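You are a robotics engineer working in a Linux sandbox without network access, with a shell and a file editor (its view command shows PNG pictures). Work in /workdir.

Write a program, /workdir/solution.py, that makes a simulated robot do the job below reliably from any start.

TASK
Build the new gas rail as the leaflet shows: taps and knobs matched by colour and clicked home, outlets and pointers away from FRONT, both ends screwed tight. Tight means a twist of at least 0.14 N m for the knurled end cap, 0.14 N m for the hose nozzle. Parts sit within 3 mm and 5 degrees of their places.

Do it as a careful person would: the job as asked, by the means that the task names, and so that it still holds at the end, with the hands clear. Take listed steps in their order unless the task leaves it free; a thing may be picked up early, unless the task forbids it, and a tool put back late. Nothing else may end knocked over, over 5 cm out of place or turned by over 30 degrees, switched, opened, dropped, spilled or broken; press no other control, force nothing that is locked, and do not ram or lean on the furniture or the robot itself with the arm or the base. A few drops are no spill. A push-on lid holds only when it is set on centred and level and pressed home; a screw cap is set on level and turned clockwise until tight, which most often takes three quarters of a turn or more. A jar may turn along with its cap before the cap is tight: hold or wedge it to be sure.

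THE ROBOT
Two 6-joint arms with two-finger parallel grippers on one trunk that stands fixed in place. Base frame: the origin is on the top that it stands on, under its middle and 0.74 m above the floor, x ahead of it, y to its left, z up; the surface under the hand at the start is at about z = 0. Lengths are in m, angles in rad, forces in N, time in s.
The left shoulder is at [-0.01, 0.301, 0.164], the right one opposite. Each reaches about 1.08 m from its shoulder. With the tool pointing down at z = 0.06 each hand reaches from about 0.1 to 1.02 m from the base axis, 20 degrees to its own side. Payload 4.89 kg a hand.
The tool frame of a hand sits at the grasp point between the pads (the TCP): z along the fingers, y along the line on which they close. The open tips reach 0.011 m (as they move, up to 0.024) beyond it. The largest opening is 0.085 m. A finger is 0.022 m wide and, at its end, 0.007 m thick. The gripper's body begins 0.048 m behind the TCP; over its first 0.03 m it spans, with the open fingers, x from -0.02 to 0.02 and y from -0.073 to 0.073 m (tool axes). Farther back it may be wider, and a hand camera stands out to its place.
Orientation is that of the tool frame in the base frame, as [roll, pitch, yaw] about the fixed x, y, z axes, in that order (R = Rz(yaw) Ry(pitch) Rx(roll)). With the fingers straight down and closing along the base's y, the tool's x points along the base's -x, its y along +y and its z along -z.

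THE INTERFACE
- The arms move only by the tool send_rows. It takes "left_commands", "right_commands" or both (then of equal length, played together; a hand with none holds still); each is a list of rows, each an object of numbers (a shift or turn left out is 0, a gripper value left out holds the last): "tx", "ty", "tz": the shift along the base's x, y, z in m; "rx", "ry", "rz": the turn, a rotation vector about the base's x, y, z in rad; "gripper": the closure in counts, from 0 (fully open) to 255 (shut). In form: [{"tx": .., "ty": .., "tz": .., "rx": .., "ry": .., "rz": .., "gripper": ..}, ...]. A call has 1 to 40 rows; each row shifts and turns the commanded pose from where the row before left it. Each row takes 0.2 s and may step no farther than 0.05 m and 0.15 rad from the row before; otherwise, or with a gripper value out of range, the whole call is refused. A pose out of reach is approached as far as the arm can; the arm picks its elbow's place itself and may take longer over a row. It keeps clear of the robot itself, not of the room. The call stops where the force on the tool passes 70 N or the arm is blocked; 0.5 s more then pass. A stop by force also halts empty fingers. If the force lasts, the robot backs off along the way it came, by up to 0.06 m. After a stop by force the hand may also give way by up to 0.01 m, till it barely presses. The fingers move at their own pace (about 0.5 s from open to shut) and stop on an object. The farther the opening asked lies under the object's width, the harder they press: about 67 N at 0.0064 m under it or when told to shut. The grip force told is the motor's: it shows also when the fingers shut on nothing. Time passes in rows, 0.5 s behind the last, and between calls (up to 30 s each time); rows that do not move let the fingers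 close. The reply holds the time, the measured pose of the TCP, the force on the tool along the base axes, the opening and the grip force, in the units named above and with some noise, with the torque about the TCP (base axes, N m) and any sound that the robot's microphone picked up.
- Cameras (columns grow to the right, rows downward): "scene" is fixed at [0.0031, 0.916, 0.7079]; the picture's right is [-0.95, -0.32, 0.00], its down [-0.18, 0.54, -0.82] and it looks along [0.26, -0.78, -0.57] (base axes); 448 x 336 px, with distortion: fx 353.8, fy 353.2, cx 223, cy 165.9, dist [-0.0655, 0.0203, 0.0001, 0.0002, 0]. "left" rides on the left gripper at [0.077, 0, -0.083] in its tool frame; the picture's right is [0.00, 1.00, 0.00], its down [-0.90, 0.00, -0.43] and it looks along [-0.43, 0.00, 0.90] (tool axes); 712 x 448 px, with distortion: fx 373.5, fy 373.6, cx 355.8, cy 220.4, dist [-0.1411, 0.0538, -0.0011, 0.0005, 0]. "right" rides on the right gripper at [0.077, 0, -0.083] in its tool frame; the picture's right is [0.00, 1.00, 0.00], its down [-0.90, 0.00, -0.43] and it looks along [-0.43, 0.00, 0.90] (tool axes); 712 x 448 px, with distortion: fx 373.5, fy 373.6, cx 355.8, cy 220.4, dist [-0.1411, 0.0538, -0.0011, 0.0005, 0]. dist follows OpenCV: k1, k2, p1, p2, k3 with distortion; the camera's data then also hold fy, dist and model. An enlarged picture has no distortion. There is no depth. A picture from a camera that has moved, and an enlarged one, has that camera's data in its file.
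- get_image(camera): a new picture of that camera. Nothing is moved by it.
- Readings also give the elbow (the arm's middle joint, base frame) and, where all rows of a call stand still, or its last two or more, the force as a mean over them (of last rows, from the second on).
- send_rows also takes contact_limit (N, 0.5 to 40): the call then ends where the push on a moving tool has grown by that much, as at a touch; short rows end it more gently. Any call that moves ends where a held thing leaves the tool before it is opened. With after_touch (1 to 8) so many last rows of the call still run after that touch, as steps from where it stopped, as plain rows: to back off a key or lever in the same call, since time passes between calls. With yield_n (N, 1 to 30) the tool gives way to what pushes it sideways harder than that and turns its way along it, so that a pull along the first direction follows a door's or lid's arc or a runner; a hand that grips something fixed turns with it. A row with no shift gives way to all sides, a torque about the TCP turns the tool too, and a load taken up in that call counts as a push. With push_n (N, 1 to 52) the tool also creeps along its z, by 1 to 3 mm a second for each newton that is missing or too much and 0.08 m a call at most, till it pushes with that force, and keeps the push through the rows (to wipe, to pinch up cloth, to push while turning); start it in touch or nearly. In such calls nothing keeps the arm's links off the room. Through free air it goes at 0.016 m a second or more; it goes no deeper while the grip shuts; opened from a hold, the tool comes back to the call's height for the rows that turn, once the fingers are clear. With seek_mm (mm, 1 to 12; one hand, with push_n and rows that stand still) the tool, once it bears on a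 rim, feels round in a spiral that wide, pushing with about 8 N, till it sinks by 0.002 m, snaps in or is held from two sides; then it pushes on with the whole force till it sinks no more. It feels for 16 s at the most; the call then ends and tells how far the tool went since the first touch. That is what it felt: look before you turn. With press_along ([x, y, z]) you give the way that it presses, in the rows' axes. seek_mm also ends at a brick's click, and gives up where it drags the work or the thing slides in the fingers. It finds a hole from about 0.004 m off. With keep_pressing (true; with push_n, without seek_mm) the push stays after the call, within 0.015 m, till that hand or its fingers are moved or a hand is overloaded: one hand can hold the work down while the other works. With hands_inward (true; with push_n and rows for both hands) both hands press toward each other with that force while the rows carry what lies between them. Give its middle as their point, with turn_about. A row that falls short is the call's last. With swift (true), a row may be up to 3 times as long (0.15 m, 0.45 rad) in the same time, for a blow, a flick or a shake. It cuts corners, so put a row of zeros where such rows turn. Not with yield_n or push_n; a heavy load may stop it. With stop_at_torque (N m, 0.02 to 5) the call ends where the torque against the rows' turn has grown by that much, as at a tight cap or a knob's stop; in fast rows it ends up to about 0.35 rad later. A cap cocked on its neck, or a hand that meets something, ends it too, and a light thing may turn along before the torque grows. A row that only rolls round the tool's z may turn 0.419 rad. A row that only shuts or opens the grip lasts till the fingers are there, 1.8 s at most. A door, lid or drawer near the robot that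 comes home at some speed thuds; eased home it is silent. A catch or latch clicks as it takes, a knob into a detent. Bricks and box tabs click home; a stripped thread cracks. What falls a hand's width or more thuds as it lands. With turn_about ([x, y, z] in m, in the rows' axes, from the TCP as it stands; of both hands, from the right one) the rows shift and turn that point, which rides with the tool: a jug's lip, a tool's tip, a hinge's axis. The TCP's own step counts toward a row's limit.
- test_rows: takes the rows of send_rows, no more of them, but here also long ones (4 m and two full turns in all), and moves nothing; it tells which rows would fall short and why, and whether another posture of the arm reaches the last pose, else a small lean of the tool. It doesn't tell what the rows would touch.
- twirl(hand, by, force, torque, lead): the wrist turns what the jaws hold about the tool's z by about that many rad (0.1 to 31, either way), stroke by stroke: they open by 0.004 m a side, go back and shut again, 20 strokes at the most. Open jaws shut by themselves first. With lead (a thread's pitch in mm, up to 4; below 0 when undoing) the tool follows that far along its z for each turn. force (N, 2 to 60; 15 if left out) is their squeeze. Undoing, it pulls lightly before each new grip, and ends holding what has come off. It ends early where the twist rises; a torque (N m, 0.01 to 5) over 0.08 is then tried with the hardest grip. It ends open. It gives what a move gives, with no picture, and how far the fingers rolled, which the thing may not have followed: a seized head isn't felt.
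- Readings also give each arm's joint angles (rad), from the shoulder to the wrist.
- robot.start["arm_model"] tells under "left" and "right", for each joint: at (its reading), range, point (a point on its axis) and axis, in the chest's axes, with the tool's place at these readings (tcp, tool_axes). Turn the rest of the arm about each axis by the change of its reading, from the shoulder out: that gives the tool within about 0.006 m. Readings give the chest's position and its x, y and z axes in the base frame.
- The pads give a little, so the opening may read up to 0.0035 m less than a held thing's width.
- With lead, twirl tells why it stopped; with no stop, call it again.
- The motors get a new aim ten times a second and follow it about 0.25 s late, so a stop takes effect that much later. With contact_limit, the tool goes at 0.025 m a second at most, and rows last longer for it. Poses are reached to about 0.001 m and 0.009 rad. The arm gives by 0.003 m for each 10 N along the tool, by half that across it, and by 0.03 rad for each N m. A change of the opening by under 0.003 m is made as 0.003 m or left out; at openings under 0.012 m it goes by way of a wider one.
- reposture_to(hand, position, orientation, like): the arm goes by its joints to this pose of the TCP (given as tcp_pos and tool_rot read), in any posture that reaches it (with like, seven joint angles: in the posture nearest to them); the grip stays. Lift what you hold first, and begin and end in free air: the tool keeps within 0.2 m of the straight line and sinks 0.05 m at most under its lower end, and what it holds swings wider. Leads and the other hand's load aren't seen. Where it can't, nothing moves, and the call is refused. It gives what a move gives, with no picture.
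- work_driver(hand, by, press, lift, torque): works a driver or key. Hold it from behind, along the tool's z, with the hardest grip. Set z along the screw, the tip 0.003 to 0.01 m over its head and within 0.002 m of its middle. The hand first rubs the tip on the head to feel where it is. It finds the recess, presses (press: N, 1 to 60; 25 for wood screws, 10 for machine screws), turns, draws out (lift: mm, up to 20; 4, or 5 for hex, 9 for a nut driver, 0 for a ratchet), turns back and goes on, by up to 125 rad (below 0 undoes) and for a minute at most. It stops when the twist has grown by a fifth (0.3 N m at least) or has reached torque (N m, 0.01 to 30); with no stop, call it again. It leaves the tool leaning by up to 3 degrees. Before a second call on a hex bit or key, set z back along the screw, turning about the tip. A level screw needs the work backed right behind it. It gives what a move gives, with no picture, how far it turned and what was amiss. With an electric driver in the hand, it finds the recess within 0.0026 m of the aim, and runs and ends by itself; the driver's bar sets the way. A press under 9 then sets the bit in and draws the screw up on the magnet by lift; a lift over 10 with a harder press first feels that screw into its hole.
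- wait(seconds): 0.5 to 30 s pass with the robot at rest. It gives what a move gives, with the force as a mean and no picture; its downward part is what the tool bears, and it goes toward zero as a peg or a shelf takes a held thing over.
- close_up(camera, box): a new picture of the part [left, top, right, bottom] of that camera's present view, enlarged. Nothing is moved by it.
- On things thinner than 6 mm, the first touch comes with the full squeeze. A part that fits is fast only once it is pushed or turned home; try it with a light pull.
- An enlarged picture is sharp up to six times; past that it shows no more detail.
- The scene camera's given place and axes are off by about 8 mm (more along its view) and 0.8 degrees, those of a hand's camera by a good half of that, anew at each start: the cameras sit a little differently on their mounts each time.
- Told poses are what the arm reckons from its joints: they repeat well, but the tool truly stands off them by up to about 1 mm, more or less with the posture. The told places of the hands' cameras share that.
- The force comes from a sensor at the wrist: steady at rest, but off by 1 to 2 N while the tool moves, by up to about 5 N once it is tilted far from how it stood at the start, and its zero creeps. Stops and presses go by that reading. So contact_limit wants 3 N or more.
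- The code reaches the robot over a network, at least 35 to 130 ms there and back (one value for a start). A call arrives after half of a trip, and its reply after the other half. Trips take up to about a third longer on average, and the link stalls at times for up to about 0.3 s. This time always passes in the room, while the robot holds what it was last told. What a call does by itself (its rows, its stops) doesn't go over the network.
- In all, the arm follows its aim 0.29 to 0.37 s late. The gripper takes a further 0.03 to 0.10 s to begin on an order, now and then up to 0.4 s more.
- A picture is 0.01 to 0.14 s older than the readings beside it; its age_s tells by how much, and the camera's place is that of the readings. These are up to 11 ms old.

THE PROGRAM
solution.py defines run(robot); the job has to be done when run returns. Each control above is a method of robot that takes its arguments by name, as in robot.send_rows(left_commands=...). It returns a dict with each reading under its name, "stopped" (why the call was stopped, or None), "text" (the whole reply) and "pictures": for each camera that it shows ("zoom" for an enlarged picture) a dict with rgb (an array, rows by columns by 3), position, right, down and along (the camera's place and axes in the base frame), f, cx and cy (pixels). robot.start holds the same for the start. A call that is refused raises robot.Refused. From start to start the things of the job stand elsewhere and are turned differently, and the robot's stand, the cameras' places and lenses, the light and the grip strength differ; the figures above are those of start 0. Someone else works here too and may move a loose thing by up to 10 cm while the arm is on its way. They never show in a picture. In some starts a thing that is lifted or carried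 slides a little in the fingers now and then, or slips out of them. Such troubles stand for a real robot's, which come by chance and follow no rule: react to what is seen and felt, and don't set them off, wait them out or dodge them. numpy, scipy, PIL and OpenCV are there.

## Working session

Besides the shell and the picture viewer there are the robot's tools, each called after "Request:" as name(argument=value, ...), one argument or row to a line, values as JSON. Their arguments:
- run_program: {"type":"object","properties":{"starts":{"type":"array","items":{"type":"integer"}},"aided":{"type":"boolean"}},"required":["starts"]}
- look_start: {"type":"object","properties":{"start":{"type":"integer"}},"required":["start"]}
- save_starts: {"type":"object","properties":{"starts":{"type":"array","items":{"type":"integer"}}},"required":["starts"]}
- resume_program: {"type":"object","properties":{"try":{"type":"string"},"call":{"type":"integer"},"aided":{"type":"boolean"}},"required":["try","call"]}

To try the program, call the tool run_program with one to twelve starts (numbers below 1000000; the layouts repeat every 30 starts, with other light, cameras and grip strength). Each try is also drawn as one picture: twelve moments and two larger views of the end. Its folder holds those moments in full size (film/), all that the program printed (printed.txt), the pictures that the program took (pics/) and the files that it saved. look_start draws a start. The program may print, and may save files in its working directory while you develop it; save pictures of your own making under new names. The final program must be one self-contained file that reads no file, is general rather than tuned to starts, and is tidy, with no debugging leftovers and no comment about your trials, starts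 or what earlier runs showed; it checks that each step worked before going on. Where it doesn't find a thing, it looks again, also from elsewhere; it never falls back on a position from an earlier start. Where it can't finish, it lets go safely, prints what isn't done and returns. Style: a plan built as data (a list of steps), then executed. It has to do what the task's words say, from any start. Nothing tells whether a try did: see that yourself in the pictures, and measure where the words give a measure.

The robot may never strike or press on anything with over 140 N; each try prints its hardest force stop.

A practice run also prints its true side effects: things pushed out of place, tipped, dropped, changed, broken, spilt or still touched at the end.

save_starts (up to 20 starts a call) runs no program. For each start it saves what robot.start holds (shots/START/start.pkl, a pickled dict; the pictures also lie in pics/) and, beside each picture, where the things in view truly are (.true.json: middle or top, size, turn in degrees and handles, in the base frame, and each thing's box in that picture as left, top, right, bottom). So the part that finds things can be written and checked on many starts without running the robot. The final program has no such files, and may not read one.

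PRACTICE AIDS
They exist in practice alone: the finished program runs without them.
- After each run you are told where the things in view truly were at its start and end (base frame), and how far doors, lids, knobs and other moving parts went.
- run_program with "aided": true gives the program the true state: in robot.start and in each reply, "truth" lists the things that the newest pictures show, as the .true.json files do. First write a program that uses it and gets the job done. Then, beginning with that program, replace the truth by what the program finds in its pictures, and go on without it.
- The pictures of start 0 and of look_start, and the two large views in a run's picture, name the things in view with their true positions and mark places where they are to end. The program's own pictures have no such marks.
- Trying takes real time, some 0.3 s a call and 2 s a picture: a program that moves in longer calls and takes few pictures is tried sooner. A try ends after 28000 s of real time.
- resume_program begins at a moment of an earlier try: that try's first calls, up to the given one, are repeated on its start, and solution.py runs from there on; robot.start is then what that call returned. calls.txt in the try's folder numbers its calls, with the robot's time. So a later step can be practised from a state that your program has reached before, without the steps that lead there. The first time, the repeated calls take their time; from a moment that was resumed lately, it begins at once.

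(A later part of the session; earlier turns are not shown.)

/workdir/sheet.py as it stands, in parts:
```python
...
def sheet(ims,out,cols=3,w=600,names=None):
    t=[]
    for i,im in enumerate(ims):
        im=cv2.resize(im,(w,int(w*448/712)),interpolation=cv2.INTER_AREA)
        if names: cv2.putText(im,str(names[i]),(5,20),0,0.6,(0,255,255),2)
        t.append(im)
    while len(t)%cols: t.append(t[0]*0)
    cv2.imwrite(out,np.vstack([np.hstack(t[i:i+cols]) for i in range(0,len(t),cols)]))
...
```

```bash
cd /workdir && cat solution.py && cat sheet.py && ls runs && cat geo3.py | head -120
```

```text
import sys,time; sys.path.insert(0,'/workdir')
from devlib import *
LOOK=ry(D(25.6))@DOWN
def run(robot):
    d=Dev(robot); out={}; known=[]
    def note(r):
        t=r['truth']; t=t['things'] if isinstance(t,dict) else t
        for x in t:
            old=[k for k in known if k['name']==x['name'] and (np.linalg.norm(np.array(k['centre'])-x['centre'])<0.02)]
            for o in old: known.remove(o)
            known.append(x)
        return t
    def keep(n,r,c):
        p=dict(r['pictures'][c]); p['png']=cv2.imencode('.png',p.pop('rgb'))[1]; p['truth']=note(r); out[n]=p; return p
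    def pic(h,n): return keep(h+'_'+n,robot.get_image(camera=h),h)
    def zoom(h,n,P,X,size):
        c=project(P,X)[0]; dist=(np.array(X)-P['position'])@P['along']; hh=min(max(size/dist*P['f']/2,38),223); ww=hh*712/448
        x0=np.clip(c[0]-ww,0,712-2*ww); y0=np.clip(c[1]-hh,0,448-2*hh)
        keep(h+'_'+n,robot.close_up(camera=h,box=[int(x0),int(y0),int(x0+2*ww),int(y0+2*hh)]),'zoom')
    def go(h,p,R): 
        d.move(h,p,R); d.rows(h,[{}])
        if np.linalg.norm(d.pose(h)[0]-p)>0.004: print('short',h,p,d.pose(h)[0])
    def camto(h,c): go(h,np.array(c)-LOOK@CAM,LOOK)
    def calib(h):
        for k,yaw in enumerate([0,70,-70]):
            R=rz(D(yaw))@DOWN; go(h,M+[0,0,0.22]+0.01*R[:,0],R); P=pic(h,f'cal{k}')
            for j,y in enumerate([-0.08,0.08]): zoom(h,f'cal{k}_{j}',P,M+[0,y,0.07],0.13)
    def hover(h,names):
        for i,x in enumerate([k for k in list(known) if any(n in k['name'] for n in names)]):
            X=np.array(x['centre']); R=DOWN if X[0]>0.17 else rz(D(100))@DOWN
            go(h,[X[0],X[1],0.17],R); P=pic(h,f'hov{i}'); zoom(h,f'hov{i}_{x["name"]}',P,X,0.085)
    d.move('right',[0.42,-0.45,0.34],DOWN)
    camto('left',[0.42,0.05,0.42]); pic('left','first')
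    M=np.array([k for k in known if 'manifold' in k['name']][0]['centre']); M[2]=0
    calib('left')
    camto('left',M+[0.10,0.30,0.42]); P=pic('left','s0')
    for i,x in enumerate([k for k in list(known) if any(n in k['name'] for n in ['cap','nozzle'])]): zoom('left',f'far{i}_{x["name"]}',P,x['centre'],0.1)
    hover('left',['cap','nozzle','medium gas'])
    go('left',[0.42,0.5,0.34],DOWN)
    calib('right')
    camto('right',M+[0.10,-0.15,0.42]); pic('right','s0')
    camto('right',[0.26,-0.15,0.42]); pic('right','s1')
    hover('right',['switch','knob'])
    pickle.dump(out,open('z.pkl','wb'))
import sys,pickle,cv2,numpy as np
def sheet(ims,out,cols=3,w=600,names=None):
    t=[]
    for i,im in enumerate(ims):
        im=cv2.resize(im,(w,int(w*448/712)),interpolation=cv2.INTER_AREA)
        if names: cv2.putText(im,str(names[i]),(5,20),0,0.6,(0,255,255),2)
        t.append(im)
    while len(t)%cols: t.append(t[0]*0)
    cv2.imwrite(out,np.vstack([np.hstack(t[i:i+cols]) for i in range(0,len(t),cols)]))
if __name__=='__main__':
    z=pickle.load(open(sys.argv[1],'rb'))
    ks=sys.argv[3:] or list(z)
    sheet([np.ascontiguousarray(z[k]['rgb'][::-1,::-1,::-1]) for k in ks],sys.argv[2],names=ks)
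002_start1
004_start0
005_start0
006_start0
007_start0
008_start0
009_start0
010_start0
010_start1
010_start3
011_start0
012_start0
012_start5
012_start6
013_start13
013_start19
013_start2
013_start22
013_start24
013_start25
013_start26
013_start7
import pickle,sys,glob
from vis0 import *
from sheet import sheet
z=pickle.load(open(sys.argv[1],'rb')); M=mount_of(pickle.load(open('x0.pkl','rb')))
def xf(v,R): return v@R.T
RY=rv([-np.pi/2,0,0])  # z -> y
def tap(g):
    a=g['a']; S=[block([-a,-a,28],[a,a,g['top']],g['e']),block([-a-.5,-a-.5,g['b0']],[a+.5,a+.5,g['b1']],.5),turned([(g['r'],g['top']),(g['r'],g['tip']-1),(g['r']-.8,g['tip'])]),
      xf(turned([(g['orad'],a),(g['orad'],a+g['ol'])]),RY)+[0,0,g['oz']*MM]]
    return S,[ring(g['r']-.8,g['tip'])]
def cap(g): return [turned([(g['r'],12),(g['r'],g['top']-g['c']),(g['r']-g['c'],g['top'])])],[ring(g['r']-g['c'],g['top'])]
def sw(g): return [turned([(g['r']-g['c'],12),(g['r'],12+g['c']),(g['r'],g['top']-g['c']),(g['r']-g['c'],g['top'])])],[ring(g['h'],g['top']),ring(g['r'],g['g'])]
def knob(g):
    return [turned([(g['r'],12),(g['r'],g['h0']),(g['r']-g['c'],g['h1'])]),block([-g['w'],-g['l'],g['h1']-2],[g['w'],g['l'],g['top']],g['e'])],[rect(-g['sw'],g['sw'],g['s0'],g['s1'],g['top']+.1),ring(g['r'],g['h0'])]
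def noz(g):
    S=[turned([(g['r']-1,0),(g['r'],1),(g['r'],g['h']-1),(g['r']-1,g['h'])]),turned([(g['br'],g['h']),(g['br'],g['top']-6),(g['br']-.8,g['top'])])]
    L=[ring(g['r']+.3,g['b0']),ring(g['r']+.3,g['b1']),ring(g['hr'],0)]
    f=lambda v:xf(v-[0,0,.0245],RY)+[0,0,g['z']*MM]
    return [f(s) for s in S],[f(l) for l in L]
jobs=[(f'tap{i}',tap,dict(x=[442,362,282][i],y=330,yaw=0,a=12+i*.5,top=52,e=1.5,b0=42,b1=46,r=3.6,tip=77,orad=4.5,ol=16,oz=38)) for i in range(3)]
jobs+=[('cap',cap,dict(x=436,y=454,yaw=0,r=13,top=34,c=1.2)),('sw',sw,dict(x=341,y=-130,yaw=0,r=14.5,top=23,c=.8,h=4.5,g=17.5)),('noz',noz,dict(x=512,y=194,yaw=-142,r=13,h=22,br=4.5,top=49,b0=9,b1=13,hr=5.5,z=25.5))]
jobs+=[(f'knob{i}',knob,dict(x=[442,362,282][i],y=-240,yaw=[-70,-125,-80][i],r=16+2.5*i,h0=24,h1=27,c=3,w=5.5,l=14+2.5*i,top=39,e=2,sw=2.3,s0=0,s1=14+2.5*i)) for i in range(3)]
ims=[];names=[]
for n,f,x in jobs:
    V=[View(z[k],M) for k in z if k.startswith(n)]
    def build(x,v,ds):
        o=np.array([x['x'],x['y'],0])*MM; R=rz(np.radians(x['yaw'])); S,L=f(x); P,T=outline(S,L,(v.c-o)@R,ds); return P@R.T+o,T@R.T
    x=generic_fit(V,build,x,list(x),[3e-3,2e-3,1.5e-3,1e-3,1e-3,.7e-3],verbose=False)
    print(n,{k:round(float(v),1) for k,v in x.items()})
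    for v in V[:2]:
        ims.append(draw(v,build(x,v,1e-3)[0])); names.append(n)
sheet(ims,'v/a.png',cols=4,w=480,names=names)
```

```bash
cd /workdir && cat > data.py <<'E'
import pickle,cv2,numpy as np
def load(s,run='013'):
    z=pickle.load(open(f'/workdir/runs/{run}_start{s}/z.pkl','rb'))
    for k,p in z.items():
        if 'png' in p: p['rgb']=cv2.imdecode(p.pop('png'),1)
    return z
E
python3 - <<'E'
from data import *
from sheet import sheet
ims=[];n=[]
for s in [2,7,13,19,22,24,25,26]:
    z=load(s)
    print(s,list(z))
    for k in ['left_first','left_s0','right_s0']:
        ims.append(np.ascontiguousarray(z[k]['rgb'][::-1,::-1,::-1])); n.append(f'{s} {k}')
sheet(ims[:12],'v/a.png',cols=3,w=660,names=n[:12])
sheet(ims[12:],'v/b.png',cols=3,w=660,names=n[12:])
E
```

```text
2 ['left_first', 'left_cal0', 'left_cal0_0', 'left_cal0_1', 'left_cal1', 'left_cal1_0', 'left_cal1_1', 'left_cal2', 'left_cal2_0', 'left_cal2_1', 'left_s0', 'left_far0_knurled end cap', 'left_far1_hose nozzle', 'left_hov0', 'left_hov0_medium gas tap', 'left_hov1', 'left_hov1_knurled end cap', 'left_hov2', 'left_hov2_hose nozzle', 'right_cal0', 'right_cal0_0', 'right_cal0_1', 'right_cal1', 'right_cal1_0', 'right_cal1_1', 'right_cal2', 'right_cal2_0', 'right_cal2_1', 'right_s0', 'right_s1', 'right_hov0', 'right_hov0_ignition switch', 'right_hov1', 'right_hov1_ignition switch', 'right_hov2', 'right_hov2_ignition switch', 'right_hov3', 'right_hov3_small control knob', 'right_hov4', 'right_hov4_medium control knob', 'right_hov5', 'right_hov5_large control knob']
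7 ['left_first', 'left_cal0', 'left_cal0_0', 'left_cal0_1', 'left_cal1', 'left_cal1_0', 'left_cal1_1', 'left_cal2', 'left_cal2_0', 'left_cal2_1', 'left_s0', 'left_far0_knurled end cap', 'left_far1_hose nozzle', 'left_hov0', 'left_hov0_medium gas tap', 'left_hov1', 'left_hov1_knurled end cap', 'left_hov2', 'left_hov2_hose nozzle', 'right_cal0', 'right_cal0_0', 'right_cal0_1', 'right_cal1', 'right_cal1_0', 'right_cal1_1', 'right_cal2', 'right_cal2_0', 'right_cal2_1', 'right_s0', 'right_s1', 'right_hov0', 'right_hov0_ignition switch', 'right_hov1', 'right_hov1_ignition switch', 'right_hov2', 'right_hov2_ignition switch', 'right_hov3', 'right_hov3_small control knob', 'right_hov4', 'right_hov4_medium control knob', 'right_hov5', 'right_hov5_large control knob']
13 ['left_first', 'left_cal0', 'left_cal0_0', 'left_cal0_1', 'left_cal1', 'left_cal1_0', 'left_cal1_1', 'left_cal2', 'left_cal2_0', 'left_cal2_1', 'left_s0', 'left_far0_knurled end cap', 'left_far1_hose nozzle', 'left_hov0', 'left_hov0_medium gas tap', 'left_hov1', 'left_hov1_knurled end cap', 'left_hov2', 'left_hov2_hose nozzle', 'right_cal0', 'right_cal0_0', 'right_cal0_1', 'right_cal1', 'right_cal1_0', 'right_cal1_1', 'right_cal2', 'right_cal2_0', 'right_cal2_1', 'right_s0', 'right_s1', 'right_hov0', 'right_hov0_ignition switch', 'right_hov1', 'right_hov1_ignition switch', 'right_hov2', 'right_hov2_ignition switch', 'right_hov3', 'right_hov3_small control knob', 'right_hov4', 'right_hov4_medium control knob', 'right_hov5', 'right_hov5_large control knob']
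19 ['left_first', 'left_cal0', 'left_cal0_0', 'left_cal0_1', 'left_cal1', 'left_cal1_0', 'left_cal1_1', 'left_cal2', 'left_cal2_0', 'left_cal2_1', 'left_s0', 'left_far0_knurled end cap', 'left_far1_hose nozzle', 'left_hov0', 'left_hov0_medium gas tap', 'left_hov1', 'left_hov1_knurled end cap', 'left_hov2', 'left_hov2_hose nozzle', 'right_cal0', 'right_cal0_0', 'right_cal0_1', 'right_cal1', 'right_cal1_0', 'right_cal1_1', 'right_cal2', 'right_cal2_0', 'right_cal2_1', 'right_s0', 'right_s1', 'right_hov0', 'right_hov0_ignition switch', 'right_hov1', 'right_hov1_ignition switch', 'right_hov2', 'right_hov2_ignition switch', 'right_hov3', 'right_hov3_small control knob', 'right_hov4', 'right_hov4_medium control knob', 'right_hov5', 'right_hov5_large control knob']
22 ['left_first', 'left_cal0', 'left_cal0_0', 'left_cal0_1', 'left_cal1', 'left_cal1_0', 'left_cal1_1', 'left_cal2', 'left_cal2_0', 'left_cal2_1', 'left_s0', 'left_far0_knurled end cap', 'left_far1_hose nozzle', 'left_hov0', 'left_hov0_medium gas tap', 'left_hov1', 'left_hov1_knurled end cap', 'left_hov2', 'left_hov2_hose nozzle', 'right_cal0', 'right_cal0_0', 'right_cal0_1', 'right_cal1', 'right_cal1_0', 'right_cal1_1', 'right_cal2', 'right_cal2_0', 'right_cal2_1', 'right_s0', 'right_s1', 'right_hov0', 'right_hov0_ignition switch', 'right_hov1', 'right_hov1_ignition switch', 'right_hov2', 'right_hov2_ignition switch', 'right_hov3', 'right_hov3_small control knob', 'right_hov4', 'right_hov4_medium control knob', 'right_hov5', 'right_hov5_large control knob']
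24 ['left_first', 'left_cal0', 'left_cal0_0', 'left_cal0_1', 'left_cal1', 'left_cal1_0', 'left_cal1_1', 'left_cal2', 'left_cal2_0', 'left_cal2_1', 'left_s0', 'left_far0_knurled end cap', 'left_far1_hose nozzle', 'left_hov0', 'left_hov0_medium gas tap', 'left_hov1', 'left_hov1_knurled end cap', 'left_hov2', 'left_hov2_hose nozzle', 'right_cal0', 'right_cal0_0', 'right_cal0_1', 'right_cal1', 'right_cal1_0', 'right_cal1_1', 'right_cal2', 'right_cal2_0', 'right_cal2_1', 'right_s0', 'right_s1', 'right_hov0', 'right_hov0_ignition switch', 'right_hov1', 'right_hov1_ignition switch', 'right_hov2', 'right_hov2_ignition switch', 'right_hov3', 'right_hov3_small control knob', 'right_hov4', 'right_hov4_medium control knob', 'right_hov5', 'right_hov5_large control knob']
25 ['left_first', 'left_cal0', 'left_cal0_0', 'left_cal0_1', 'left_cal1', 'left_cal1_0', 'left_cal1_1', 'left_cal2', 'left_cal2_0', 'left_cal2_1', 'left_s0', 'left_far0_knurled end cap', 'left_far1_hose nozzle', 'left_hov0', 'left_hov0_medium gas tap', 'left_hov1', 'left_hov1_knurled end cap', 'left_hov2', 'left_hov2_hose nozzle', 'right_cal0', 'right_cal0_0', 'right_cal0_1', 'right_cal1', 'right_cal1_0', 'right_cal1_1', 'right_cal2', 'right_cal2_0', 'right_cal2_1', 'right_s0', 'right_s1', 'right_hov0', 'right_hov0_ignition switch', 'right_hov1', 'right_hov1_ignition switch', 'right_hov2', 'right_hov2_ignition switch', 'right_hov3', 'right_hov3_small control knob', 'right_hov4', 'right_hov4_medium control knob', 'right_hov5', 'right_hov5_large control knob']
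26 ['left_first', 'left_cal0', 'left_cal0_0', 'left_cal0_1', 'left_cal1', 'left_cal1_0', 'left_cal1_1', 'left_cal2', 'left_cal2_0', 'left_cal2_1', 'left_s0', 'left_far0_knurled end cap', 'left_far1_hose nozzle', 'left_hov0', 'left_hov0_medium gas tap', 'left_hov1', 'left_hov1_knurled end cap', 'left_hov2', 'left_hov2_hose nozzle', 'right_cal0', 'right_cal0_0', 'right_cal0_1', 'right_cal1', 'right_cal1_0', 'right_cal1_1', 'right_cal2', 'right_cal2_0', 'right_cal2_1', 'right_s0', 'right_s1', 'right_hov0', 'right_hov0_ignition switch', 'right_hov1', 'right_hov1_ignition switch', 'right_hov2', 'right_hov2_ignition switch', 'right_hov3', 'right_hov3_small control knob', 'right_hov4', 'right_hov4_medium control knob', 'right_hov5', 'right_hov5_large control knob']
```

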